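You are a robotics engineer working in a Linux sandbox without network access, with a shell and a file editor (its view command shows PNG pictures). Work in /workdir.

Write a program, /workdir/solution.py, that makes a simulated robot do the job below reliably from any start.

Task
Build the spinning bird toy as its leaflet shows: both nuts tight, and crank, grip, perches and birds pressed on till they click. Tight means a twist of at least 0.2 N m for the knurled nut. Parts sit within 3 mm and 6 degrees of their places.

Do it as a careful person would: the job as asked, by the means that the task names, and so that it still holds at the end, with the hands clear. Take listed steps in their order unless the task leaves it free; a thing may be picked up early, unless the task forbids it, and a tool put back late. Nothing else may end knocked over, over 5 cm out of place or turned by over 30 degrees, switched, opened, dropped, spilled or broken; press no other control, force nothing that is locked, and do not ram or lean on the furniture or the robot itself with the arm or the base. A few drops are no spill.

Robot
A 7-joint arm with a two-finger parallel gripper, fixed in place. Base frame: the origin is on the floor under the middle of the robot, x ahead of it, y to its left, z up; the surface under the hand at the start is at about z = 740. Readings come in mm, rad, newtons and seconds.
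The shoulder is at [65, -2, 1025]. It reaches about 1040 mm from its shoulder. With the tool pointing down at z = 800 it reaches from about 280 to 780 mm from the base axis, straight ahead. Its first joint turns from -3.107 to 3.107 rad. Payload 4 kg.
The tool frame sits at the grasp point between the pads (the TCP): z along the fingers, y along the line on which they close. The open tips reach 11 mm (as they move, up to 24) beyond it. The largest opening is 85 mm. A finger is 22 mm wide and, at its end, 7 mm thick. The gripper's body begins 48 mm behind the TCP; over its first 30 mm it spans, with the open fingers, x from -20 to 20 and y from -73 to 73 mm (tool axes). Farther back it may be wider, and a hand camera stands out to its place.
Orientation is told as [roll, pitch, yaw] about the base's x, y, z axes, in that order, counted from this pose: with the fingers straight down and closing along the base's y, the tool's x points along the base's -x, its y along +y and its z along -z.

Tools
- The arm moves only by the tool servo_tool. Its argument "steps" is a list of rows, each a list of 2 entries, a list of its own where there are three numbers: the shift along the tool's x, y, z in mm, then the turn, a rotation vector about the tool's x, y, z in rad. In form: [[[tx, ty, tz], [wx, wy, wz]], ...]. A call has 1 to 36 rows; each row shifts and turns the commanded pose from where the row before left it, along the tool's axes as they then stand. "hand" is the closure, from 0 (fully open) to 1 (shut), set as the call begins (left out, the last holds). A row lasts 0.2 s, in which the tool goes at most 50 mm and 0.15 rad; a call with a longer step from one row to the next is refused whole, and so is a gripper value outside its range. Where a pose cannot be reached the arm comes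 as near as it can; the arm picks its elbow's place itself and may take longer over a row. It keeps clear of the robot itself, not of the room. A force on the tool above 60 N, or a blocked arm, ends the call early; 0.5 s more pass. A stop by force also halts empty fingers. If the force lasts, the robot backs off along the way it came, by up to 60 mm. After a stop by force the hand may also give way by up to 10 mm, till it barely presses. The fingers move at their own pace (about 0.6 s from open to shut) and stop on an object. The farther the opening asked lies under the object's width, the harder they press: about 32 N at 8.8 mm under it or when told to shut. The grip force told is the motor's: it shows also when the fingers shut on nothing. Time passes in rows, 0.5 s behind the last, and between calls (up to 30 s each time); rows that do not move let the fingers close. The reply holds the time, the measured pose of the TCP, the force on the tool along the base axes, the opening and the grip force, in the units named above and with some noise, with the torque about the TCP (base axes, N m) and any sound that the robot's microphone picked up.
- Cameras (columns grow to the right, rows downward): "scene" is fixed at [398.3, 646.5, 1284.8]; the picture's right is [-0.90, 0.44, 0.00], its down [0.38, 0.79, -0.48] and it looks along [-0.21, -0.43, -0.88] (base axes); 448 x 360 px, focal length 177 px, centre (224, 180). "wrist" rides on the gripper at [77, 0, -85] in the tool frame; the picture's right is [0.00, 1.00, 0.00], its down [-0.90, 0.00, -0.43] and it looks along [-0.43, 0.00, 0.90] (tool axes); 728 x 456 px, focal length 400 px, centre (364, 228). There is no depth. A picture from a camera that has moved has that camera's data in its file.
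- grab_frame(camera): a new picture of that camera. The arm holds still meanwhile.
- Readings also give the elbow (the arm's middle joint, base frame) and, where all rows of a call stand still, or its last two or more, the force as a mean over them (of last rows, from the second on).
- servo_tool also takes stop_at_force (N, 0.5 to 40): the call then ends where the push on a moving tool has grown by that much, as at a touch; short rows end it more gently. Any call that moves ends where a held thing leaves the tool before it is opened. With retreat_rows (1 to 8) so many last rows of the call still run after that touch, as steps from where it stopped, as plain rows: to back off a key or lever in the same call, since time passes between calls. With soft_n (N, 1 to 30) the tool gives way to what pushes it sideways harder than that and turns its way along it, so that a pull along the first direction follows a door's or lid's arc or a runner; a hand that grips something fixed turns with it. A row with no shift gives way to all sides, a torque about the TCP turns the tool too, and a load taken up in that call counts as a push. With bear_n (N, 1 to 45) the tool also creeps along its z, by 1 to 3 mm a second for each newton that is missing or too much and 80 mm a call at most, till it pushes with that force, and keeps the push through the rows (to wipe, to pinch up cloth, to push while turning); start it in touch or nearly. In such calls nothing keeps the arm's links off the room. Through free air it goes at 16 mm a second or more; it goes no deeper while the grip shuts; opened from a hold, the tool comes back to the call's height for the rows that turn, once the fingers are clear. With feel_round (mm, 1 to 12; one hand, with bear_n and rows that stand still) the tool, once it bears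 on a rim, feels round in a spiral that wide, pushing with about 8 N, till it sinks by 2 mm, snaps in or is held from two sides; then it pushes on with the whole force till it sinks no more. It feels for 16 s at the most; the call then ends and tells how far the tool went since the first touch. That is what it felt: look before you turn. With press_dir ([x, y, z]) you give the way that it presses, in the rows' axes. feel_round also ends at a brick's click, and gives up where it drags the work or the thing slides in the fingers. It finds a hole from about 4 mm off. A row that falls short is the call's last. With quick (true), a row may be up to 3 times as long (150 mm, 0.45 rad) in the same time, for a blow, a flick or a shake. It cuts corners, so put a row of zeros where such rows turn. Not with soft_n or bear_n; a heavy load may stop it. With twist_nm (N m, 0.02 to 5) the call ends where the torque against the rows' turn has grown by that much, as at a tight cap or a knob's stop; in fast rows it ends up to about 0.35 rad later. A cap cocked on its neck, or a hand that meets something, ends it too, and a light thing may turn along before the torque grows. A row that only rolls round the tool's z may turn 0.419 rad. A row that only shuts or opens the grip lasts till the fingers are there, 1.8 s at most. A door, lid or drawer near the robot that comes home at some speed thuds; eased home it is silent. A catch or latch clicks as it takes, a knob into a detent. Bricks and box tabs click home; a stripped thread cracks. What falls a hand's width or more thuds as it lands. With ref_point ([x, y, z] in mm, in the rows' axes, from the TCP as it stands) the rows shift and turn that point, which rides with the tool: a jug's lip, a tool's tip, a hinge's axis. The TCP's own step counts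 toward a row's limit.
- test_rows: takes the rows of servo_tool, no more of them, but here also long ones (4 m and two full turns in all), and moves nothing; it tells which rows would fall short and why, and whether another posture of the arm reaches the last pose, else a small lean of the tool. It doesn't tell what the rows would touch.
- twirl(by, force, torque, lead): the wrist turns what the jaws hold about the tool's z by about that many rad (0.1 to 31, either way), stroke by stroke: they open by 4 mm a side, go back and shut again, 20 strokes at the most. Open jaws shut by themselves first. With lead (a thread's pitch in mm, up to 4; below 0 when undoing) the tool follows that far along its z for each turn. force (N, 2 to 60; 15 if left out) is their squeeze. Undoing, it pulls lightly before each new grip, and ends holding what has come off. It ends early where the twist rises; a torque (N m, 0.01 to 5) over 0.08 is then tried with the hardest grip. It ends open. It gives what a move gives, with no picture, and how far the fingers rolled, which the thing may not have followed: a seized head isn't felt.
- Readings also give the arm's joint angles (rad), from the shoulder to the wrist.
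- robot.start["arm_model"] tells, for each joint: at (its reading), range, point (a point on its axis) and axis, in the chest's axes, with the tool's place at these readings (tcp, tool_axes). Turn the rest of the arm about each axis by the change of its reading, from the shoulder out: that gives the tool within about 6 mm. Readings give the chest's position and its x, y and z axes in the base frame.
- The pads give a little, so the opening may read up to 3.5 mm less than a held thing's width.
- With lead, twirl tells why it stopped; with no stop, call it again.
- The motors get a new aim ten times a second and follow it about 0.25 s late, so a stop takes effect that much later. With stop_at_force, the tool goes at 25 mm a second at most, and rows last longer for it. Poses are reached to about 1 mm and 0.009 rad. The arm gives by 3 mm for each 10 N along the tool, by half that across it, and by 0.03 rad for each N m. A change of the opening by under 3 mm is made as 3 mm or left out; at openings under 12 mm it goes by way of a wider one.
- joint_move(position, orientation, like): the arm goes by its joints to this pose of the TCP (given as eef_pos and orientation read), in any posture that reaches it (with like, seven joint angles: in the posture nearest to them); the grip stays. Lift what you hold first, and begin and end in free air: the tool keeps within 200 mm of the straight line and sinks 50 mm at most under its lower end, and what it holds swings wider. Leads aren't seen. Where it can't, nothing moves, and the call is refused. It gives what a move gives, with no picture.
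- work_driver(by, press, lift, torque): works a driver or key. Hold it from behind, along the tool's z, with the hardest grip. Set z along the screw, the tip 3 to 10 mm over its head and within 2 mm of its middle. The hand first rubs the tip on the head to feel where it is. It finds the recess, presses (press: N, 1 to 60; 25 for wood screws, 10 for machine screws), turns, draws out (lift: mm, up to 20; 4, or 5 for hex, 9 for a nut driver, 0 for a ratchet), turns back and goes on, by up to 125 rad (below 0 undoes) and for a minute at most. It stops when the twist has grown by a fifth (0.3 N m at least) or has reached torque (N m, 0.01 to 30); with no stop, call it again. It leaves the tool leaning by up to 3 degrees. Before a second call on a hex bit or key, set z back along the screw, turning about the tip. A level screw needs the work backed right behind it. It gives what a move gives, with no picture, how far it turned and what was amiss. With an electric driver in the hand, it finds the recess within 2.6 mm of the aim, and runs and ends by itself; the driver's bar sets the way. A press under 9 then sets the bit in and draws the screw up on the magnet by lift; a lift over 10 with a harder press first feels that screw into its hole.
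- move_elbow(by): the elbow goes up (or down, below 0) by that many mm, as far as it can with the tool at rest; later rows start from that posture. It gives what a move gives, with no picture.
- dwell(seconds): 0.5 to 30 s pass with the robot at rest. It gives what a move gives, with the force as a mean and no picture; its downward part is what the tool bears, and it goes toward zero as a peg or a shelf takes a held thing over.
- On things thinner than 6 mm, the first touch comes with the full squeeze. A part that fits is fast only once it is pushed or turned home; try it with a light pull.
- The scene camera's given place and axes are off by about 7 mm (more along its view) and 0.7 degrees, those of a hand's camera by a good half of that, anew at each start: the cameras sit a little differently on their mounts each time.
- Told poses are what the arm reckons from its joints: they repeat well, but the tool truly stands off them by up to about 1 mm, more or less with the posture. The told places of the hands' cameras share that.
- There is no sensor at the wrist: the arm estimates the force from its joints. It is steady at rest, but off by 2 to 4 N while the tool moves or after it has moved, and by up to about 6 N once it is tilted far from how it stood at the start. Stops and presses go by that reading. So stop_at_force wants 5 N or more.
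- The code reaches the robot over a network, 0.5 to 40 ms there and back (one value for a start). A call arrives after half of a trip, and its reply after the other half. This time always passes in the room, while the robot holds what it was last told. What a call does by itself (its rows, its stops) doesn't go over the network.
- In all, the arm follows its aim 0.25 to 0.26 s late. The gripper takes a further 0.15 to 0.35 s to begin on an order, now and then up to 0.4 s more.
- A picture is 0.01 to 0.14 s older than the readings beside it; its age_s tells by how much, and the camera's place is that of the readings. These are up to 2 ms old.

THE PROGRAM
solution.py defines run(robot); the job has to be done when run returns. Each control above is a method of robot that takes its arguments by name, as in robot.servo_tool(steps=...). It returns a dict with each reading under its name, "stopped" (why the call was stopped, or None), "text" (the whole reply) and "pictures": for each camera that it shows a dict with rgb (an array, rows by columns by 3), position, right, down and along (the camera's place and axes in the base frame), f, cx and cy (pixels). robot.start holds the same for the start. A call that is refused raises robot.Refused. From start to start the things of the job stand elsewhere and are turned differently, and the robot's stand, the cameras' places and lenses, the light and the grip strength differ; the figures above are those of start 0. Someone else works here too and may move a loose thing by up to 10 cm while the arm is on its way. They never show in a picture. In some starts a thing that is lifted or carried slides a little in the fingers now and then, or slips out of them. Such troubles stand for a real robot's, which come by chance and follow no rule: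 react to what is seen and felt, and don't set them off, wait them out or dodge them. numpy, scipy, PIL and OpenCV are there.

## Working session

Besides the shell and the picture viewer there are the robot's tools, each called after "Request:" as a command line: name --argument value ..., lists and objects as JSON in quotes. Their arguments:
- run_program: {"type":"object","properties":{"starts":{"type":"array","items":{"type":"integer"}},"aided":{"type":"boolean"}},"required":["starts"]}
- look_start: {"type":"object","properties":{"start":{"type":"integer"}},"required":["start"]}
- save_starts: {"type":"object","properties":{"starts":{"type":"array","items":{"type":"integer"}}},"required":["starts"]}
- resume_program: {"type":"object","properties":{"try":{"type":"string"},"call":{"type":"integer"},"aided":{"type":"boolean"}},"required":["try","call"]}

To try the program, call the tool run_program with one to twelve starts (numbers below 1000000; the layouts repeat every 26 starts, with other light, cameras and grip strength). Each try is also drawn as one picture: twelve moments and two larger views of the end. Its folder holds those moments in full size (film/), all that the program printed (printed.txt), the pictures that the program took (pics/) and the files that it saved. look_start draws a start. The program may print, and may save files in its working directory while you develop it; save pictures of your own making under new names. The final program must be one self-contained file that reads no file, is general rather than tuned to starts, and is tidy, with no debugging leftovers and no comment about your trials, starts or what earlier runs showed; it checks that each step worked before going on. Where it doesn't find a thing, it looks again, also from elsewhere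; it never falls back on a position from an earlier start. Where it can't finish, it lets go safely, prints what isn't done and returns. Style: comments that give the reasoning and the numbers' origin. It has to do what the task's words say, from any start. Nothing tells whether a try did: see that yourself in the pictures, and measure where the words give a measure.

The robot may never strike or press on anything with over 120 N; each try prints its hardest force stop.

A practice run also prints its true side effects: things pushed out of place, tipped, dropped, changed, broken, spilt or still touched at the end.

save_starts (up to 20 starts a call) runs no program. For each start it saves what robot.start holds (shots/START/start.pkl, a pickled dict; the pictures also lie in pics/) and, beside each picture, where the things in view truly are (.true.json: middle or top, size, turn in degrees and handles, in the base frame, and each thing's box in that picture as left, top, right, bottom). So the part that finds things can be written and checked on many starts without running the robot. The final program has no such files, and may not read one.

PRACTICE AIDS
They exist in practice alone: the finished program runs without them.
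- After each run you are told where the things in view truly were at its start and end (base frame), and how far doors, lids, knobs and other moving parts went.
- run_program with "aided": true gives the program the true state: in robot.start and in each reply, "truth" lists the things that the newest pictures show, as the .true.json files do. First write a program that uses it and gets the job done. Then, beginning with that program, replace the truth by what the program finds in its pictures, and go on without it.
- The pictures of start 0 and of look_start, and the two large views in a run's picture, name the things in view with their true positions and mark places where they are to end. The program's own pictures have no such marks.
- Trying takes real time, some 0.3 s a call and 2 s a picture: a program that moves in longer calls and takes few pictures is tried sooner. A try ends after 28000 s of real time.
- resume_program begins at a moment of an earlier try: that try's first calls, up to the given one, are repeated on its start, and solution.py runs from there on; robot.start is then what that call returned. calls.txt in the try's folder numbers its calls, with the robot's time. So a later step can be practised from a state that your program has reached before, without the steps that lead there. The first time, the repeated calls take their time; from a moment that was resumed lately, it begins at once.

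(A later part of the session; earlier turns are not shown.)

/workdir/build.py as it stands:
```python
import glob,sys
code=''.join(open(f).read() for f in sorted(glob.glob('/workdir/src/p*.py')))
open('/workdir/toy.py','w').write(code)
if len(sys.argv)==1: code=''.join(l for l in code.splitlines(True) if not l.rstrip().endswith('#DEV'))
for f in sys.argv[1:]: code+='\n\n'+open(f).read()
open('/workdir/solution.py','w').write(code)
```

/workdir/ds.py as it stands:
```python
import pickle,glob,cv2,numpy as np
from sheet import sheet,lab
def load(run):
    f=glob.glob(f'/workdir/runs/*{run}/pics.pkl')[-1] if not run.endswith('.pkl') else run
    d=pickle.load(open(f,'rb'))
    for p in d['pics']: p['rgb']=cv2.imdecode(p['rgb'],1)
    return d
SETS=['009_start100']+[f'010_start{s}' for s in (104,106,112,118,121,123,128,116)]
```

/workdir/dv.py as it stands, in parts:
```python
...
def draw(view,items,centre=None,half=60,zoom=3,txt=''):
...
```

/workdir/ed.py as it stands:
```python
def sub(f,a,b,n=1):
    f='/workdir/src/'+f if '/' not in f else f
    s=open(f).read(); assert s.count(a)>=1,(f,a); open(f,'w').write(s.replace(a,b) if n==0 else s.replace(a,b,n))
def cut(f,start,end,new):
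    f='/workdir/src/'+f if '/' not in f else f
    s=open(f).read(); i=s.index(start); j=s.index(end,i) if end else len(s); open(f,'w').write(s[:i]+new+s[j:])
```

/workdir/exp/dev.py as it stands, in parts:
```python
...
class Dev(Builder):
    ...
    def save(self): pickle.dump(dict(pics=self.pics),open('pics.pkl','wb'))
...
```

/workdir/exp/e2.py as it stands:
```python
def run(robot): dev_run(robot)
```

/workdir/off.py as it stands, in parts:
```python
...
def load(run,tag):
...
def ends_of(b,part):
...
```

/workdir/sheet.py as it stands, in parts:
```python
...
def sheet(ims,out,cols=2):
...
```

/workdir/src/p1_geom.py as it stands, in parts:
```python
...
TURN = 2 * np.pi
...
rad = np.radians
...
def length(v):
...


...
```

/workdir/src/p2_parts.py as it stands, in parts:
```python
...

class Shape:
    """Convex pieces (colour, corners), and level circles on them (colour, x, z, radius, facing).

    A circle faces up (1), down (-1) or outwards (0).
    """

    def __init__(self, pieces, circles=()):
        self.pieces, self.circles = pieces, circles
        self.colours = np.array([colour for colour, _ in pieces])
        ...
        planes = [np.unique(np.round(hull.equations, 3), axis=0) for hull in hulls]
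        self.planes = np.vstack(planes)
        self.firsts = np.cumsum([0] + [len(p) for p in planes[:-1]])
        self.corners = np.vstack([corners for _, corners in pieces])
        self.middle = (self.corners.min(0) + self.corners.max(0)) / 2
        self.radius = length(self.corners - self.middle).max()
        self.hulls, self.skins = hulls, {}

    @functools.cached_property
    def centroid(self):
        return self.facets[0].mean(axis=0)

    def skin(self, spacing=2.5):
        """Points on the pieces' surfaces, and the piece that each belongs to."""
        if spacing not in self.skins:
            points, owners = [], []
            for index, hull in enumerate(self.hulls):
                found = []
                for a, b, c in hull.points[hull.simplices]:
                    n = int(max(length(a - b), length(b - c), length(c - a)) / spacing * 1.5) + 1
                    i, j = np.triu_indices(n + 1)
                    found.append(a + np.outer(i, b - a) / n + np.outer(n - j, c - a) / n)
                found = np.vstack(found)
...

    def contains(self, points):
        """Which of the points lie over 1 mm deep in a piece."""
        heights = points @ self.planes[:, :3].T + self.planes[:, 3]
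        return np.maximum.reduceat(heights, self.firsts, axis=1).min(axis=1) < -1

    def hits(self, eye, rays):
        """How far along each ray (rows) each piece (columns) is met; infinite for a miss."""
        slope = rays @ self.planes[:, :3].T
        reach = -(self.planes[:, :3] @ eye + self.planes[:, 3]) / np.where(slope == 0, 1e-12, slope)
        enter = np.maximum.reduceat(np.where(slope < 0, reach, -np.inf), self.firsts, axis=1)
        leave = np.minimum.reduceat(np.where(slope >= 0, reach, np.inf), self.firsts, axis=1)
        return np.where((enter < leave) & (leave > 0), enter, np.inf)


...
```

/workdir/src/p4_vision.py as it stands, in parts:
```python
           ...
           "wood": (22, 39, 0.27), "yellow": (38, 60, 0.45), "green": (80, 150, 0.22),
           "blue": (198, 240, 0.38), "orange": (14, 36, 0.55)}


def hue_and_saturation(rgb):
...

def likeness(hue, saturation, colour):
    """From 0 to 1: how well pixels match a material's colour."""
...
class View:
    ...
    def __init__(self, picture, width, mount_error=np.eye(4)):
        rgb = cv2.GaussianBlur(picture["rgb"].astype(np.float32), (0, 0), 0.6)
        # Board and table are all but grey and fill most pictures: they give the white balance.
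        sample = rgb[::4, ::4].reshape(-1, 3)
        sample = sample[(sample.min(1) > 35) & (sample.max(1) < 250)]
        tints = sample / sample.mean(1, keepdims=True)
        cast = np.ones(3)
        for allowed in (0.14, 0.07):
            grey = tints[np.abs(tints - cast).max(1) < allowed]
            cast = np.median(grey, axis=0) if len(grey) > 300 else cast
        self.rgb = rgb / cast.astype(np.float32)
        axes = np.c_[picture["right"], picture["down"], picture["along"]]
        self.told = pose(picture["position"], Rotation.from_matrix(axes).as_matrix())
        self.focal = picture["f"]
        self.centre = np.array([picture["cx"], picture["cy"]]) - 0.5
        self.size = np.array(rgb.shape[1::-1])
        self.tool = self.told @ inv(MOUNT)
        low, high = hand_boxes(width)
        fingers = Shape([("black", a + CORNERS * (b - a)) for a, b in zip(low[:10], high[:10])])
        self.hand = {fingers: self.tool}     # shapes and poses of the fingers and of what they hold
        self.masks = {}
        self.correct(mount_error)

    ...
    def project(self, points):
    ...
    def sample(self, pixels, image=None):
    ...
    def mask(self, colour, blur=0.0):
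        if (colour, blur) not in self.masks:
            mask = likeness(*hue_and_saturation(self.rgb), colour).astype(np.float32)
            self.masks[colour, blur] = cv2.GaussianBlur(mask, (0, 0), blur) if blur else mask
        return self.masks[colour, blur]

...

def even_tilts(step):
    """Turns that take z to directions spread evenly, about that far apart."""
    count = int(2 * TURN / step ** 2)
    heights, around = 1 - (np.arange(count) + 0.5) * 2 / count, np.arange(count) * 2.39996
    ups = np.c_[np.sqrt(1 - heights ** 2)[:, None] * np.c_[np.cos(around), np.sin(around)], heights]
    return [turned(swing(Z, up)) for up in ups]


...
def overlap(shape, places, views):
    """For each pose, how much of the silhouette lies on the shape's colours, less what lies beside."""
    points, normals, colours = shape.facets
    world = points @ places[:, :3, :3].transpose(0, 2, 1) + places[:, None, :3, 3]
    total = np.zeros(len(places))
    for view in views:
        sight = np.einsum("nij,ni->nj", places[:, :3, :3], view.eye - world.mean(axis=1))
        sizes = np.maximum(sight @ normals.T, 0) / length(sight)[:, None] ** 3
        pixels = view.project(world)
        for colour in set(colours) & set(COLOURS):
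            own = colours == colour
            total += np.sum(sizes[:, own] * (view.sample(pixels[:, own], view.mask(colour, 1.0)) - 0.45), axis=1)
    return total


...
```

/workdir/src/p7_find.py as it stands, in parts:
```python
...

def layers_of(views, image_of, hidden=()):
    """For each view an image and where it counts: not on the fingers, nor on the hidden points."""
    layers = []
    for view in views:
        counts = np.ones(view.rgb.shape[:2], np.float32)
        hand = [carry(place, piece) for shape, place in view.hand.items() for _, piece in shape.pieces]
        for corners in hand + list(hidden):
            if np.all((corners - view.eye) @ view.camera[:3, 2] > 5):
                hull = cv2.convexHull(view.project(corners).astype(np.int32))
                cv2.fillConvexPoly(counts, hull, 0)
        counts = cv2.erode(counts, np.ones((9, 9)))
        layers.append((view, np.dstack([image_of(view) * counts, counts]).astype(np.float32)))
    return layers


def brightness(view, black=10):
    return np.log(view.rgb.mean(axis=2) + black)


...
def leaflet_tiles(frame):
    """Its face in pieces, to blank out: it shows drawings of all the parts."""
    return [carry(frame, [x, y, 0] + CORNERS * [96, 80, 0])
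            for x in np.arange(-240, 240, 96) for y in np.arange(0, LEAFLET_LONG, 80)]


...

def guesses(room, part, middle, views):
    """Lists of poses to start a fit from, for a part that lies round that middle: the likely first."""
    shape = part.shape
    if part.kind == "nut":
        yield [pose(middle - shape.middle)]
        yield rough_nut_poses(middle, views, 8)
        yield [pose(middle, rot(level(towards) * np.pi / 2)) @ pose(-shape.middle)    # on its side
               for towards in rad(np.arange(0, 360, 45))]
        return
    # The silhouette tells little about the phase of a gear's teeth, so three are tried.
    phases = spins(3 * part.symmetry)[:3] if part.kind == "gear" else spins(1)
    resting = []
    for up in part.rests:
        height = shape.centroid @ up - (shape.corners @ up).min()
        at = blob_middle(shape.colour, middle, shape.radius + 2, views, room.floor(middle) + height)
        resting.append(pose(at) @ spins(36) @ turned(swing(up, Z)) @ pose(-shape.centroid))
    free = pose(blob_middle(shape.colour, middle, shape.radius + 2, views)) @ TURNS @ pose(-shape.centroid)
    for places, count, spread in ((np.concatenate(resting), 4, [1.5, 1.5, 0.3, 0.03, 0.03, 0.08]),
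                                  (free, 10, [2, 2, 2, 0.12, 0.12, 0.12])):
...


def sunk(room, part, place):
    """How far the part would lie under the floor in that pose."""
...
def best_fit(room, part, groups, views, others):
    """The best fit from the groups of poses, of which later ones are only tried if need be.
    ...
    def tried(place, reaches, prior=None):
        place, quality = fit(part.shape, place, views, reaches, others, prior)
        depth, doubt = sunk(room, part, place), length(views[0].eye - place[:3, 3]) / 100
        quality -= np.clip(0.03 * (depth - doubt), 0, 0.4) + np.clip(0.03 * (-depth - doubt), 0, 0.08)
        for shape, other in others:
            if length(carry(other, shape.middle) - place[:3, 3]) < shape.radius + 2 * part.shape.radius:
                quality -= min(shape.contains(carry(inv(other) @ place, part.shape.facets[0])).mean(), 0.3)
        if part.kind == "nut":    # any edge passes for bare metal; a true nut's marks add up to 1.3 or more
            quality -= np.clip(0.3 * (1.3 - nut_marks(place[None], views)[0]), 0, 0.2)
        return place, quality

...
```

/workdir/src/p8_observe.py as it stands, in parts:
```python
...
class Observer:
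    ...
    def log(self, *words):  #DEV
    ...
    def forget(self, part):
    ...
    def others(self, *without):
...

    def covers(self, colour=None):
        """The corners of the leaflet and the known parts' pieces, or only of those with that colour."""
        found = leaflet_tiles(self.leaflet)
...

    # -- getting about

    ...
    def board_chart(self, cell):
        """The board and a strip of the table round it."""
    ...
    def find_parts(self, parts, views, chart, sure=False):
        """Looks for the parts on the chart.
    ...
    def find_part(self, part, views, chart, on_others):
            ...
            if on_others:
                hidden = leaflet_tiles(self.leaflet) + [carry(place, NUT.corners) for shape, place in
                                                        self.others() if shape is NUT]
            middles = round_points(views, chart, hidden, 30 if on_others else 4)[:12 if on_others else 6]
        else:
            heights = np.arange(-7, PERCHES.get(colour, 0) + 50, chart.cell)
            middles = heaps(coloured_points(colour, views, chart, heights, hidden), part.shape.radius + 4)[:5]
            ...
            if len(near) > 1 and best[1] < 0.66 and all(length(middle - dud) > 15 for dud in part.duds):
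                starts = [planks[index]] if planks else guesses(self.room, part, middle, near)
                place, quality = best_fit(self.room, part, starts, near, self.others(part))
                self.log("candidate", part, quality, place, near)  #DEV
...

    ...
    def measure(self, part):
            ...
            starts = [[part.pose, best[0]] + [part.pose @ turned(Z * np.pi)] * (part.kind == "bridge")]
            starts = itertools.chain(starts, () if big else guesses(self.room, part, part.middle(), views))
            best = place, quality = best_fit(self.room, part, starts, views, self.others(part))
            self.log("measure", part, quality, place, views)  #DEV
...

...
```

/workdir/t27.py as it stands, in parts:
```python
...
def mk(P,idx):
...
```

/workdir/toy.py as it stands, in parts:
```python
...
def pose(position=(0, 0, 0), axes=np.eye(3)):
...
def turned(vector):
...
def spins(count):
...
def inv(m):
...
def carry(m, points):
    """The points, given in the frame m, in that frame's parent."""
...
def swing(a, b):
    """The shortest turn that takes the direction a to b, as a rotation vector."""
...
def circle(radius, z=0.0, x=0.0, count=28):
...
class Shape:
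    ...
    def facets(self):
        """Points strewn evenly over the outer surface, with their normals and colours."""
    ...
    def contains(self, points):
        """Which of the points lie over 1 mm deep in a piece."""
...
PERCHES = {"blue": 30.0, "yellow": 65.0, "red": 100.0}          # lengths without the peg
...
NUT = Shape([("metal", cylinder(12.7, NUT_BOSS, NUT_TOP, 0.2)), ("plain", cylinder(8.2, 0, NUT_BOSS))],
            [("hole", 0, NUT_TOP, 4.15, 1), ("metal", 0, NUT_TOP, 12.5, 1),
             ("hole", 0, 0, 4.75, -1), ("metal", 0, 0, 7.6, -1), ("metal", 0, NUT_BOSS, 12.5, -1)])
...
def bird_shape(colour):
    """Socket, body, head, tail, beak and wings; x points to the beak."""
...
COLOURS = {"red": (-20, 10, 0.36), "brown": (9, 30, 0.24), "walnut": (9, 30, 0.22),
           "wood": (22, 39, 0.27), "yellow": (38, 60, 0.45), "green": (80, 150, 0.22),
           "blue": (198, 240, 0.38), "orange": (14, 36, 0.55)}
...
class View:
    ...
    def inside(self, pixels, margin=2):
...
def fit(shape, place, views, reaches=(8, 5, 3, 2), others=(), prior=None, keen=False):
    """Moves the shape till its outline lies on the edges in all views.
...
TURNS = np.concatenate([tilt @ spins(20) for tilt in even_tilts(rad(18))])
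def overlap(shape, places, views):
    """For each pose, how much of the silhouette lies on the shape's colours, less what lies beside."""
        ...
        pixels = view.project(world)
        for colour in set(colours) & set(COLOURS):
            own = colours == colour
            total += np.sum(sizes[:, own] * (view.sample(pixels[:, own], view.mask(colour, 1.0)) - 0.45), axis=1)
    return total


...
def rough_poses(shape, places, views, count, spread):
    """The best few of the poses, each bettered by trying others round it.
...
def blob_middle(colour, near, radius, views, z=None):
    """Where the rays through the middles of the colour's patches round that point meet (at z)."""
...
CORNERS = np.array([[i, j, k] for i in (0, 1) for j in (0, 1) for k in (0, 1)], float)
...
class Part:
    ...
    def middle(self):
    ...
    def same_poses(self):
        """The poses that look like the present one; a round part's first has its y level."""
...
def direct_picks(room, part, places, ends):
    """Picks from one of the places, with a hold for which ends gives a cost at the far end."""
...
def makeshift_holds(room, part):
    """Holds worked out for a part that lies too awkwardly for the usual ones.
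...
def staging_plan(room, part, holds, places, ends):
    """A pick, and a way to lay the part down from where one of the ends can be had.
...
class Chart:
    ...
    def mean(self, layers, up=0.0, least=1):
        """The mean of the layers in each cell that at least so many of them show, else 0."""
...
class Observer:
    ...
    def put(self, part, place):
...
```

```bash
cd /workdir; cat > e.py <<'E'
from ed import *
cut('p7_find.py','def layers_of(','def brightness(','''def uncovered(view, covers, margin):
    """1 where the view counts: not within the margin (pixels) of the hand, its load or the covers.

    covers: convex pieces, the lowest first, as (corners, 0); one with 1 lays open what it lies over.
    """
    counts = np.ones(view.rgb.shape[:2], np.float32)
    hand = [(carry(place, piece), 0) for shape, place in view.hand.items() for _, piece in shape.pieces]
    for corners, value in [*covers, *hand]:
        if np.all((corners - view.eye) @ view.camera[:3, 2] > 5):
            cv2.fillConvexPoly(counts, cv2.convexHull(view.project(corners).astype(np.int32)), value)
    return cv2.erode(counts, np.ones((2 * margin + 1,) * 2))


def layers_of(views, image_of, covers=()):
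    """For each view an image, and where it counts."""
    counts = [uncovered(view, covers, 4) for view in views]
    return [(view, np.dstack([image_of(view) * count, count]).astype(np.float32))
            for view, count in zip(views, counts)]


def veiled(view, covers):
    """A copy of the view in which the covers tell neither for nor against a colour."""
    view = copy.copy(view)
    view.masks, view.counts = {}, uncovered(view, covers, 2)
    return view


''')
sub('p7_find.py','''    return [carry(frame, [x, y, 0] + CORNERS * [96, 80, 0])
''','''    return [(carry(frame, [x, y, 0] + CORNERS * [96, 80, 0]), 0)
''')
sub('p7_find.py','hidden','covers',0)
sub('p7_find.py','''def guesses(room, part, middle, views):
    """Lists of poses to start a fit from, for a part that lies round that middle: the likely first."""
    shape = part.shape
''','''def guesses(room, part, middle, views, covers):
    """Lists of poses to start a fit from, for a part that lies round that middle: the likely first."""
    shape, views = part.shape, [veiled(view, covers) for view in views]
''')
sub('p4_vision.py','''        self.masks = {}
''','''        self.masks, self.counts = {}, 1.0
''')
sub('p4_vision.py','''            mask = likeness(*hue_and_saturation(self.rgb), colour).astype(np.float32)
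''','''            mask = likeness(*hue_and_saturation(self.rgb), colour).astype(np.float32)
            mask = UNDECIDED + self.counts * (mask - UNDECIDED)
''')
sub('p4_vision.py','''            total += np.sum(sizes[:, own] * (view.sample(pixels[:, own], view.mask(colour, 1.0)) - 0.45), axis=1)
''','''            likely = view.sample(pixels[:, own], view.mask(colour, 1.0)) - UNDECIDED
            total += np.sum(sizes[:, own] * likely, axis=1)
''')
sub('p4_vision.py','''"orange": (14, 36, 0.55)}
''','''"orange": (14, 36, 0.55)}
UNDECIDED = 0.45     # the likeness that tells neither for nor against a colour
''')
cut('p8_observe.py','    def covers(','    # -- getting about','''    def covers(self, colour=None, *without):
        """What to blank out of a view: the leaflet and the known parts, or where they show that colour."""
        found = []
        for shape, place in self.others(*without):
            rings = [(own, circle(radius, z, x)) for own, x, z, radius, _ in shape.circles]
            found += [(carry(place, corners), int(colour not in (None, own)))
                      for own, corners in shape.pieces + rings]
        return sorted(found, key=lambda cover: cover[0][:, 2].max()) + leaflet_tiles(self.leaflet)

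''')
sub('p8_observe.py','''                hidden = leaflet_tiles(self.leaflet) + [carry(place, NUT.corners) for shape, place in
''','''                hidden = leaflet_tiles(self.leaflet) + [(carry(place, NUT.corners), 0) for shape, place in
''')
sub('p8_observe.py','hidden','covers',0)
sub('p8_observe.py','''PERCHES.get(colour, 0) + 50, chart.cell)''','''max(PERCHES.get(colour, 0), 30 * on_others) + 50, chart.cell)''')
sub('p8_observe.py','''                starts = [planks[index]] if planks else guesses(self.room, part, middle, near)
''','''                starts = [planks[index]] if planks else guesses(self.room, part, middle, near, self.covers(colour))
''')
sub('p8_observe.py','''            starts = itertools.chain(starts, () if big else guesses(self.room, part, part.middle(), views))
''','''            if not big:
                covers = self.covers(part.shape.colour, part)
                starts = itertools.chain(starts, guesses(self.room, part, part.middle(), views, covers))
''')
E
python3 e.py; python3 build.py exp/dev.py exp/e2.py; cat > t31.py <<'E'
from off import *
from t27 import mk
import sys
run='021_start165'; b=load(run,'blue_bird'); p=b.kit['blue bird']; P=pickle.load(open(f'runs/{run}/pics.pkl','rb'))['pics']
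b.log=lambda w,part,q,pl,v: print(w,part.name,round(q,2),carry(pl,part.shape.middle).round(),pl[2,:3],[x.i for x in v])
def V(idx):
    v=mk(P,idx)
    for x,i in zip(v,idx): x.i=i
    return v
for idx in ([212,213],[210,211,212,213]):
  for mid in ([589,281,844],[575,293,793]):
    v=V(idx); t=time.time()
    pl,q=best_fit(b.room,p,guesses(b.room,p,np.array(mid,float),v,b.covers('blue',p)),v,b.others(p)); b.log('m',p,q,pl,v)
    if q>0.5: np.save('v/bird165.npy',pl)
b.forget(p)
b.find_parts([p],V(list(range(214,232))),b.board_chart(4.0)); print(p.pose)
E
python3 t31.py
```

```text
m blue bird 0.22 [574. 296. 803.] [ 0.54 -0.13 -0.83] [212, 213]
m blue bird 0.21 [574. 296. 804.] [ 0.53 -0.13 -0.84] [212, 213]
m blue bird 0.01 [574. 300. 799.] [ 0.69 -0.34 -0.64] [210, 211, 212, 213]
m blue bird 0.07 [574. 296. 800.] [ 0.75  0.05 -0.66] [210, 211, 212, 213]
candidate blue bird 0.23 [574. 295. 804.] [ 0.56  0.1  -0.82] [227, 228, 218]
candidate blue bird 0.18 [573. 296. 795.] [ 0.88  0.2  -0.42] [227, 228, 218]
None
```

```bash
cd /workdir; cat dv.py; cat > t32.py <<'E'
from off import *
from t27 import mk
from dv import draw,sheet
run='021_start165'; b=load(run,'blue_bird'); p=b.kit['blue bird']; P=pickle.load(open(f'runs/{run}/pics.pkl','rb'))['pics']
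v=mk(P,[210,211,212,213]); mid=np.array([575,293,803.])
pl,q=best_fit(b.room,p,guesses(b.room,p,mid,v[2:],b.covers('blue',p)),v[2:],b.others(p))
print(q,fit(p.shape,pl,v[2:],(2,),b.others(p))[1],fit(p.shape,pl,v[2:],(2,),b.others(p),keen=True)[1],[(round(s.contains(carry(inv(o)@pl,p.shape.facets[0])).mean(),2)) for s,o in b.others(p)])
ims=[draw(x,[(p.shape,pl)],carry(pl,p.shape.middle),75,3,'') for x in v]
for x in v:
    m=veiled(x,b.covers('blue',p)); m.rgb=np.dstack([m.mask('blue')*255]*3); ims.append(draw(m,[],carry(pl,p.shape.middle),75,3,''))
sheet(ims,'v/s.png',4)
E
python3 t32.py
```

```text
from toy import *
from ds import *
np.set_printoptions(precision=2,suppress=True,linewidth=190)
def draw(view,items,centre=None,half=60,zoom=3,txt=''):
    im=np.clip(view.rgb[:,:,::-1],0,255).astype(np.uint8)
    if centre is None: x0=y0=0
    else:
        c=view.project(np.array(centre,float)); x0,y0=(np.clip(c,half,view.size-half)-half).astype(int); im=im[y0:y0+2*half,x0:x0+2*half]
    im=cv2.resize(im,None,fx=zoom,fy=zoom,interpolation=cv2.INTER_CUBIC)
    for sh,pl in items:
        p,n,c=outline(sh,pl,view)
        for q in view.project(carry(pl,p)):
            x,y=((q-[x0,y0]+0.5)*zoom-0.5).round().astype(int)
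            if 0<=x<im.shape[1] and 0<=y<im.shape[0]: im[y:y+1+(zoom>2),x:x+1+(zoom>2)]=(255,0,255)
    cv2.putText(im,txt,(2,12),0,0.42,(0,255,255),1)
    return im
0.10223893331287329 0.4261818757289087 0.5387331776772672 [np.float64(0.04), np.float64(0.0), np.float64(0.0), np.float64(0.0), np.float64(0.04), np.float64(0.14), np.float64(0.0), np.float64(0.0), np.float64(0.0), np.float64(0.0), np.float64(0.0), np.float64(0.0), np.float64(0.0), np.float64(0.0), np.float64(0.0)]
```

View /workdir/v/s.png

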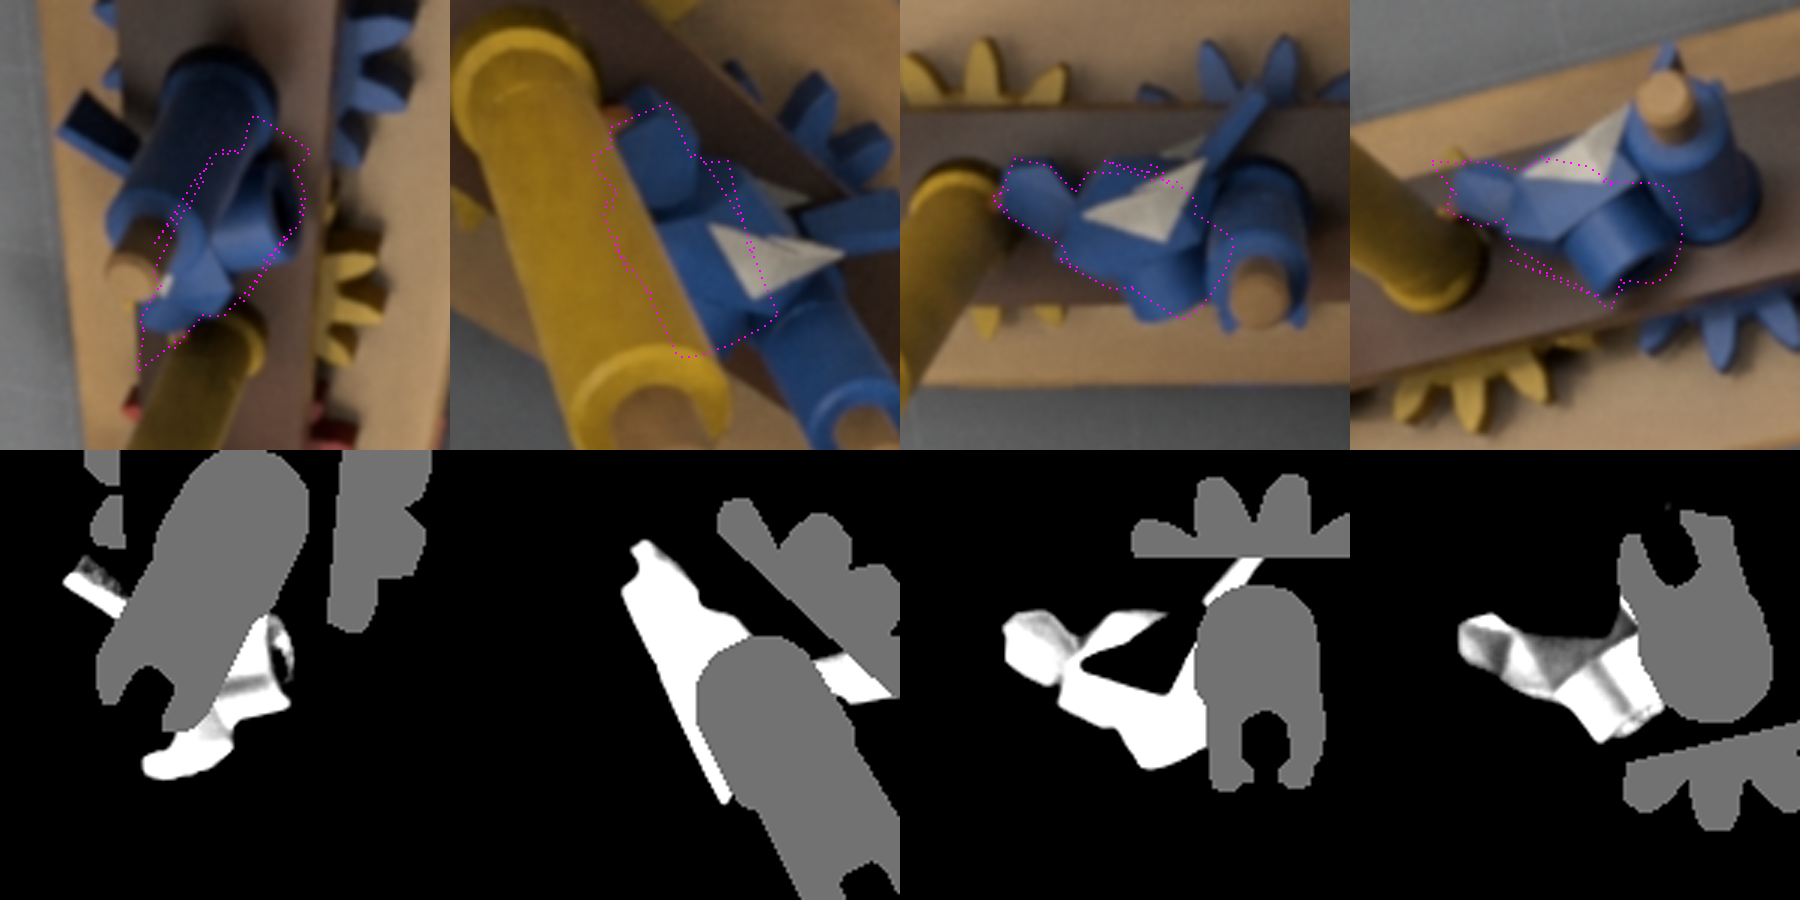

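```bash
cd /workdir; cat > t33.py <<'E'
from off import *
from t27 import mk
from dv import draw,sheet
run='021_start165'; b=load(run,'blue_bird'); p=b.kit['blue bird']; P=pickle.load(open(f'runs/{run}/pics.pkl','rb'))['pics']
v=mk(P,[210,211,212,213]); mid=np.array([575,293,803.]); shape=p.shape
w=[veiled(x,b.covers('blue',p)) for x in v[2:]]
at=blob_middle('blue',mid,shape.radius+2,w); print(at)
R=np.concatenate([pose(at)@spins(36)@turned(swing(up,Z))@pose(-shape.centroid) for up in p.rests])
for name,places,c,sp in (('rest',R,4,[2,2,2,.12,.12,.12]),('free',pose(at)@TURNS@pose(-shape.centroid),10,[2,2,2,.12,.12,.12])):
    f=rough_poses(shape,places,w,c,sp); print(name,overlap(shape,np.array(f),w)*1e4)
    for x in f:
        pl,q=fit(shape,x,v[2:],(8,5,4,3,2),b.others(p)); print('  ',round(q,2),carry(pl,shape.centroid),pl[2,:3],overlap(shape,pl[None],w)*1e4)
    if name=='rest': best=best_fit(b.room,p,[f],v[2:],b.others(p)); print(best[1])
pl=best[0]; np.save('v/bird165.npy',pl)
sheet([draw(x,[(p.shape,pl)],carry(pl,p.shape.middle),75,3,'') for x in v],'v/s.png',4)
E
python3 t33.py
```

```text
[571.65 296.98 796.67]
rest [4.44 4.22 3.81 3.37]
   0.34 [573.66 294.52 791.87] [-0.77 -0.54 -0.34] [2.25]
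   0.31 [574.39 294.66 792.08] [-0.72 -0.62 -0.31] [2.36]
   0.18 [565.96 293.67 798.57] [ 0.28 -0.94  0.18] [2.88]
   0.23 [576.71 292.54 785.35] [0.73 0.61 0.31] [2.22]
0.03718122226813897
free [5.11 4.99 4.77 4.73 4.69 4.58 4.48 4.37 4.34 4.27]
   0.39 [573.   294.61 792.38] [ 0.61  0.14 -0.78] [3.5]
   0.38 [572.22 296.08 795.18] [ 0.87 -0.05 -0.49] [2.05]
   0.3 [571.28 296.39 795.82] [ 0.73 -0.11 -0.68] [2.53]
   0.28 [571.46 291.63 795.33] [-0.72  0.53 -0.45] [3.4]
   0.35 [572.71 296.22 795.9 ] [ 0.87  0.09 -0.49] [2.79]
   0.32 [570.07 294.17 792.06] [ 0.56 -0.15 -0.81] [3.76]
   0.41 [569.99 301.42 792.51] [ 0.69 -0.05 -0.73] [2.94]
   0.3 [574.45 288.96 798.67] [-0.84  0.12 -0.54] [3.17]
   0.45 [573.15 294.   792.73] [ 0.48  0.16 -0.86] [3.15]
   0.37 [570.21 300.94 792.67] [ 0.71 -0.06 -0.71] [3.05]
```

View /workdir/v/s.png

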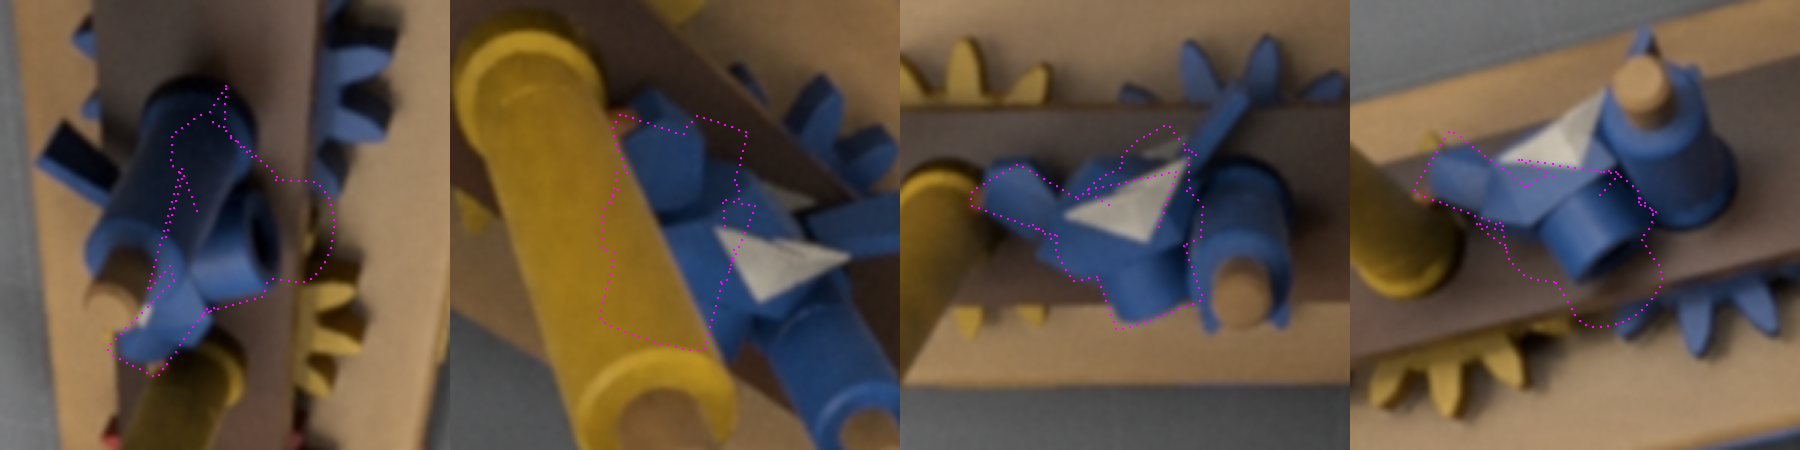

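```bash
cd /workdir; cat > t33.py <<'E'
from off import *
from t27 import mk
from dv import draw,sheet
import toy
run='021_start165'; b=load(run,'blue_bird'); p=b.kit['blue bird']; P=pickle.load(open(f'runs/{run}/pics.pkl','rb'))['pics']
v=mk(P,[210,211,212,213]); mid=np.array([575,293,803.]); shape=p.shape
for use in (v[2:],v):
  w=[veiled(x,b.covers('blue',p)) for x in use]
  at=blob_middle('blue',mid,shape.radius+2,w); print(at)
  t=time.time()
  S=np.mgrid[-1:2,-1:2,-1:2].reshape(3,-1).T*7
  f=[x for s in S for x in rough_poses(shape,pose(at+s)@TURNS@pose(-shape.centroid),w,2,[2,2,2,.12,.12,.12])]
  sc=overlap(shape,np.array(f),w)*1e4; print(time.time()-t); res=[]
  for k in np.argsort(-sc)[:54]:
        pl,q=fit(shape,f[k],use,(8,5,4,3,2),b.others(p)); res.append((q,pl)); 
        if q>0.42 or len(res)<4: print('  ',len(res),round(sc[k],2),round(q,2),carry(pl,shape.centroid),pl[2,:3],overlap(shape,pl[None],w)*1e4)
pl=max(res,key=lambda r:r[0])[1]; np.save('v/bird165.npy',pl)
sheet([draw(x,[(p.shape,pl)],carry(pl,p.shape.middle),75,3,'') for x in v],'v/s.png',4)
E
python3 t33.py
```

```text
[571.65 296.98 796.67]
2.937596559524536
   1 5.2 0.3 [576.96 291.56 798.44] [-0.26 -0.52 -0.81] [4.05]
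   2 5.17 0.29 [576.74 291.58 799.07] [-0.23 -0.55 -0.8 ] [3.83]
   3 5.16 0.29 [576.74 291.62 799.06] [-0.22 -0.53 -0.82] [3.8]
   4 5.16 0.45 [573.26 293.93 792.8 ] [ 0.47  0.16 -0.87] [3.19]
   13 4.9 0.45 [573.26 293.97 792.69] [ 0.47  0.17 -0.87] [3.2]
   47 3.69 0.56 [578.28 297.18 801.29] [-0.01  1.    0.08] [3.08]
   49 3.62 0.44 [576.42 296.78 798.27] [ 0.58  0.63 -0.52] [3.19]
[573.25 298.52 797.75]
5.627676963806152
   1 7.96 0.3 [573.44 292.38 793.04] [-0.75  0.28 -0.6 ] [3.68]
   2 7.88 0.34 [574.47 296.41 798.91] [ 0.78  0.07 -0.62] [5.]
   3 7.86 0.19 [574.51 299.43 796.63] [ 0.75 -0.22 -0.63] [4.32]
```

View /workdir/v/s.png

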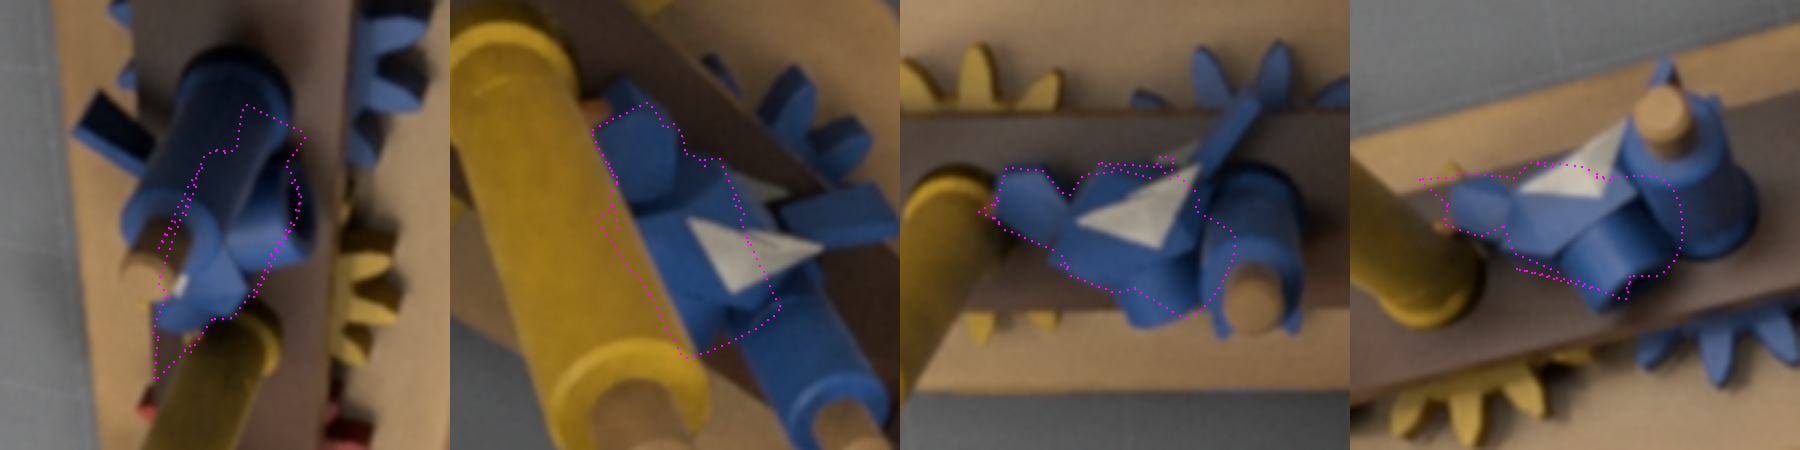

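```bash
cd /workdir; cat src/p1_geom.py | sed -n 1,93p; grep -n "facets" src/*.py
```

```text
import copy
import functools
import itertools

import cv2
import numpy as np
from scipy.optimize import least_squares
from scipy.spatial import ConvexHull, cKDTree
from scipy.spatial.transform import Rotation

# ----------------------------------------------------------------------------------------------
# Poses: 4 x 4 matrices, mm and rad
# ----------------------------------------------------------------------------------------------

X, Y, Z = np.eye(3)
TURN = 2 * np.pi
DOWN = np.diag([-1.0, 1.0, -1.0])    # the tool's axes at the told orientation [0, 0, 0]
rad = np.radians


def pose(position=(0, 0, 0), axes=np.eye(3)):
    m = np.eye(4)
    m[:3, :3], m[:3, 3] = axes, position
    return m


def rot(vector):
    return cv2.Rodrigues(np.asarray(vector, float))[0]


def rotvec(axes):
    return Rotation.from_matrix(axes[..., :3, :3]).as_rotvec()


def turned(vector):
    return pose(axes=rot(vector))


def spins(count):
    return np.array([turned(Z * TURN * k / count) for k in range(count)])


def inv(m):
    return pose(-m[:3, :3].T @ m[:3, 3], m[:3, :3].T)


def carry(m, points):
    """The points, given in the frame m, in that frame's parent."""
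    return np.asarray(points, float) @ m[:3, :3].T + m[:3, 3]


def moved(m, shift):
    """The pose m, shifted along its parent's axes."""
    return pose(m[:3, 3] + shift, m[:3, :3])


def unit(v):
    v = np.asarray(v, float)
    return v / (np.linalg.norm(v, axis=-1, keepdims=True) + 1e-12)


def length(v):
    return np.linalg.norm(v, axis=-1)


def wrap(angle, period=TURN):
    return (angle + period / 2) % period - period / 2


def heading(v):
    return np.arctan2(v[..., 1], v[..., 0])


def level(angle):
    """The level unit vector with that heading."""
    return np.array([np.cos(angle), np.sin(angle), 0.0])


def angle_between(a, b):
    return np.arccos(np.clip(np.sum(unit(a) * unit(b), axis=-1), -1, 1))


def swing(a, b):
    """The shortest turn that takes the direction a to b, as a rotation vector."""
    axis = np.cross(a, b)
    if length(axis) < 1e-9:
        axis = np.cross(a, X if abs(unit(a)[0]) < 0.9 else Y)
    return unit(axis) * angle_between(a, b)


def apart(a, b):
    """Distance and angle between two poses."""
    return length(a[:3, 3] - b[:3, 3]), length(rotvec(a[:3, :3].T @ b[:3, :3]))
src/p2_parts.py:60:        return self.facets[0].mean(axis=0)
src/p2_parts.py:80:    def facets(self):
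src/p4_vision.py:284:    points, normals, colours = shape.facets
src/p7_find.py:226:                quality -= min(shape.contains(carry(inv(other) @ place, part.shape.facets[0])).mean(), 0.3)
```

```bash
cd /workdir; cat > e.py <<'E'
from ed import *
sub('p1_geom.py','from scipy.optimize import least_squares\n','')
sub('p1_geom.py','''def apart(a, b):''','''def even_directions(step):
    """Directions spread evenly over the sphere, about that far apart: a sunflower spiral."""
    count = int(2 * TURN / step ** 2)
    heights, around = 1 - (np.arange(count) + 0.5) * 2 / count, np.arange(count) * np.pi * (3 - np.sqrt(5))
    return np.c_[np.sqrt(1 - heights ** 2)[:, None] * np.c_[np.cos(around), np.sin(around)], heights]


def apart(a, b):''')
cut('p4_vision.py','def even_tilts(','TURNS =','''def even_tilts(step):
    return [turned(swing(Z, up)) for up in even_directions(step)]


''')
sub('p2_parts.py','''class Shape:''','''SIGHTS = even_directions(rad(14))


class Shape:''')
sub('p2_parts.py','''    def contains(self''','''    @functools.cached_property
    def exposed(self):
        """Whether each facet (columns) can be seen from each of the SIGHTS (rows)."""
        return np.transpose([np.isinf(self.hits(point + 0.1 * normal, SIGHTS).min(axis=1))
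                             for point, normal, _ in zip(*self.facets)])

    def contains(self''')
sub('p4_vision.py','''length(sight)[:, None] ** 3
''','''length(sight)[:, None] ** 3
        sizes *= shape.exposed[np.argmax(sight @ SIGHTS.T, axis=1)]
''')
E
grep -n least_squares src/*.py; python3 e.py; python3 build.py exp/dev.py exp/e2.py; python3 t33.py; python3 t31.py
```

```text
src/p1_geom.py:7:from scipy.optimize import least_squares
[571.65 296.98 796.67]
3.0169057846069336
   1 5.0 0.3 [577.02 291.42 798.92] [-0.21 -0.52 -0.83] [3.9]
   2 4.91 0.27 [576.59 291.7  797.06] [-0.34 -0.59 -0.73] [3.93]
   3 4.9 0.28 [578.23 292.64 802.  ] [-0.19 -0.69 -0.7 ] [3.98]
   8 4.55 0.45 [573.24 293.98 792.71] [ 0.47  0.16 -0.87] [2.66]
   14 4.24 0.44 [573.23 293.94 792.77] [ 0.47  0.16 -0.87] [2.63]
   19 4.18 0.42 [569.98 301.44 792.53] [ 0.68 -0.05 -0.73] [2.97]
   26 4.07 0.56 [578.29 297.18 801.28] [-0.01  1.    0.08] [3.51]
   38 3.85 0.56 [578.27 297.16 801.31] [-0.    1.    0.08] [3.48]
[573.25 298.52 797.75]
5.8644561767578125
   1 7.47 0.3 [577.7  293.52 792.96] [ 0.88 -0.02 -0.47] [6.16]
   2 7.46 0.33 [572.89 293.43 791.37] [-0.81  0.21 -0.54] [3.88]
   3 7.46 0.25 [578.09 294.09 793.77] [ 0.89 -0.11 -0.44] [4.94]
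   39 5.72 0.59 [578.41 297.12 801.07] [-0.01  1.    0.06] [3.84]
   43 4.94 0.6 [578.41 297.12 801.09] [-0.01  1.    0.06] [3.86]
   45 4.92 0.6 [578.41 297.12 801.09] [-0.01  1.    0.06] [3.87]
   47 4.87 0.59 [578.41 297.12 801.12] [-0.    1.    0.06] [3.89]
m blue bird 0.16 [575. 296. 805.] [ 0.48 -0.07 -0.87] [212, 213]
m blue bird 0.16 [574. 296. 804.] [ 0.5  -0.07 -0.86] [212, 213]
m blue bird 0.1 [575. 297. 800.] [ 0.75  0.13 -0.65] [210, 211, 212, 213]
m blue bird 0.08 [575. 297. 799.] [ 0.75  0.12 -0.65] [210, 211, 212, 213]
candidate blue bird 0.55 [577. 297. 803.] [0.03 1.   0.05] [227, 228, 218]
candidate blue bird 0.18 [575. 288. 805.] [-0.3   0.42 -0.86] [227, 228, 218]
[[ -0.93  -0.02   0.37 571.01]
 [  0.37  -0.05   0.93 282.2 ]
 [ -0.     1.     0.05 801.75]
 [  0.     0.     0.     1.  ]]
```

```bash
cd /workdir; cat > e.py <<'E'
from ed import *
sub('p4_vision.py','''        for colour in set(colours) & set(COLOURS):
            own = colours == colour
            likely = view.sample(pixels[:, own], view.mask(colour, 1.0)) - UNDECIDED
            total += np.sum(sizes[:, own] * likely, axis=1)
''','''        tests = [(colour, colour, 1) for colour in set(colours) & set(COLOURS)]
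        # A bird's white wing is known by lacking the body's colour.
        for colour, sought, sign in tests + [("white", shape.colour, -1)] * ("white" in colours):
            own = colours == colour
            likely = view.sample(pixels[:, own], view.mask(sought, 1.0)) - UNDECIDED
            total += sign * np.sum(sizes[:, own] * likely, axis=1)
''')
E
python3 e.py; python3 build.py exp/dev.py exp/e2.py; python3 t33.py; python3 t31.py; python3 -c "
from toy import *
s=bird_shape('blue'); print(np.unique(s.facets[2],return_counts=True))"
```

```text
[571.65 296.98 796.67]
3.21750545501709
   1 7.02 0.56 [578.28 297.18 801.3 ] [-0.01  1.    0.08] [6.45]
   2 7.0 0.56 [578.27 297.17 801.31] [-0.    1.    0.08] [6.43]
   3 6.91 0.56 [578.27 297.17 801.31] [-0.    1.    0.08] [6.43]
   4 6.88 0.56 [578.27 297.18 801.31] [-0.    1.    0.08] [6.44]
   5 6.72 0.56 [578.26 297.18 801.31] [-0.    1.    0.08] [6.43]
   6 6.7 0.56 [578.27 297.17 801.31] [-0.    1.    0.08] [6.43]
   7 6.45 0.56 [578.27 297.17 801.31] [-0.    1.    0.08] [6.43]
   10 6.16 0.56 [578.21 297.19 801.36] [0.   1.   0.07] [6.36]
   11 6.11 0.56 [578.26 297.17 801.33] [0.   1.   0.08] [6.42]
   12 6.04 0.56 [578.26 297.17 801.3 ] [-0.    1.    0.08] [6.42]
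   14 5.87 0.56 [578.28 297.16 801.31] [-0.    1.    0.08] [6.43]
[573.25 298.52 797.75]
6.119915723800659
   1 9.97 0.59 [578.41 297.12 801.08] [-0.01  1.    0.06] [7.65]
   2 9.88 0.59 [578.41 297.12 801.07] [-0.01  1.    0.06] [7.63]
   3 9.87 0.59 [578.41 297.12 801.08] [-0.01  1.    0.06] [7.63]
   4 9.79 0.59 [578.41 297.12 801.08] [-0.01  1.    0.06] [7.63]
   5 9.76 0.59 [578.41 297.12 801.08] [-0.01  1.    0.06] [7.63]
   6 9.24 0.59 [578.41 297.12 801.08] [-0.01  1.    0.06] [7.64]
   7 9.09 0.59 [578.41 297.12 801.07] [-0.01  1.    0.06] [7.63]
m blue bird 0.49 [577. 297. 801.] [-0.    1.    0.08] [212, 213]
m blue bird 0.48 [577. 297. 801.] [-0.    1.    0.08] [212, 213]
m blue bird 0.48 [577. 297. 801.] [0.02 1.   0.07] [210, 211, 212, 213]
m blue bird 0.52 [577. 297. 801.] [-0.01  1.    0.06] [210, 211, 212, 213]
candidate blue bird 0.56 [577. 297. 803.] [0.01 1.   0.05] [227, 228, 218]
candidate blue bird 0.56 [577. 297. 803.] [0.01 1.   0.05] [227, 228, 218]
[[ -0.93  -0.02   0.37 571.03]
 [  0.37  -0.05   0.93 282.18]
 [ -0.     1.     0.05 801.77]
 [  0.     0.     0.     1.  ]]
(array(['blue', 'orange', 'white'], dtype='<U6'), array([224,   5,  31]))
```

```bash
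cd /workdir; cat > e.py <<'E'
from ed import *
cut('p2_parts.py','    def contains(self','    def hits(','''    def gaps(self, points):
        """About how far each of the points lies outside the shape; negative inside."""
        heights = points @ self.planes[:, :3].T + self.planes[:, 3]
        return np.maximum.reduceat(heights, self.firsts, axis=1).min(axis=1)

''')
cut('p7_find.py','        depth, doubt = sunk(','        if part.kind == "nut":    # any','''        depth, doubt = sunk(room, part, place), length(views[0].eye - place[:3, 3]) / 100
        afloat = -depth
        for shape, other in others:
            if length(carry(other, shape.middle) - place[:3, 3]) < shape.radius + 2 * part.shape.radius:
                gaps = shape.gaps(carry(inv(other) @ place, part.shape.facets[0]))
                quality, afloat = quality - min(np.mean(gaps < -1), 0.3), min(afloat, gaps.min())
        quality -= np.clip(0.03 * (depth - doubt), 0, 0.4) + np.clip(0.03 * (afloat - doubt), 0, 0.08)
''')
E
grep -n "contains" src/*.py; python3 e.py; python3 build.py exp/dev.py exp/e2.py; python3 t31.py; cat > t34.py <<'E'
from off import *
run='021_start165'; b=load(run,'blue_bird'); p=b.kit['blue bird']; b.put(p,np.load('v/bird165.npy')); room=b.room
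print(inv(b.base.pose)@p.pose)
ends=ends_of(b,p); print(len(ends),direct_picks(room,p,p.same_poses(),ends))
t=time.time(); print(staging_plan(room,p,p.holds,p.same_poses(),ends),time.time()-t)
H=makeshift_holds(room,p); print(len(H),time.time()-t)
for o in direct_picks(room,p,p.pose[None],dict.fromkeys(H,0)): print(o.cost,o.opening,o.hold.width,'\n',o.hold.tool)
print(staging_plan(room,p,H,p.pose[None],ends),time.time()-t)
E
python3 t34.py
```

```text
src/p2_parts.py:102:    def contains(self, points):
src/p7_find.py:226:                quality -= min(shape.contains(carry(inv(other) @ place, part.shape.facets[0])).mean(), 0.3)
m blue bird 0.57 [577. 297. 801.] [-0.    1.    0.08] [212, 213]
m blue bird 0.56 [577. 297. 801.] [-0.    1.    0.08] [212, 213]
m blue bird 0.56 [577. 297. 801.] [0.02 1.   0.07] [210, 211, 212, 213]
m blue bird 0.6 [577. 297. 801.] [-0.01  1.    0.06] [210, 211, 212, 213]
candidate blue bird 0.64 [577. 297. 803.] [0.01 1.   0.05] [227, 228, 218]
candidate blue bird 0.64 [577. 297. 803.] [0.01 1.   0.05] [227, 228, 218]
[[ -0.93  -0.02   0.37 571.03]
 [  0.37  -0.05   0.93 282.18]
 [ -0.     1.     0.05 801.77]
 [  0.     0.     0.     1.  ]]
[[ -0.92   0.02  -0.38  63.61]
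 [ -0.38  -0.06   0.92 -12.76]
 [ -0.     1.     0.06  29.03]
 [  0.     0.     0.     1.  ]]
16 []
None 64.98906970024109
462 66.31393074989319
5.188603415554427 45.290563954239275 27.290563954239275 
 [[-0.93  0.31  0.2  -1.1 ]
 [-0.19  0.06 -0.98 24.91]
 [-0.31 -0.95  0.01 12.92]
 [ 0.    0.    0.    1.  ]]
5.313097771560896 62.17231163393472 44.17231163393472 
 [[ -0.55   0.72   0.42 -13.65]
 [ -0.36   0.25  -0.9   12.35]
 [ -0.76  -0.64   0.12  14.4 ]
 [  0.     0.     0.     1.  ]]
5.317073177176878 62.17231163393471 44.17231163393471 
 [[  0.55  -0.72   0.42 -13.65]
 [  0.36  -0.25  -0.9   12.35]
 [  0.76   0.64   0.12  14.4 ]
 [  0.     0.     0.     1.  ]]
(<toy.Option object at 0x7f24afb28520>, <toy.Option object at 0x7f24afb28d70>) 84.53764009475708
```

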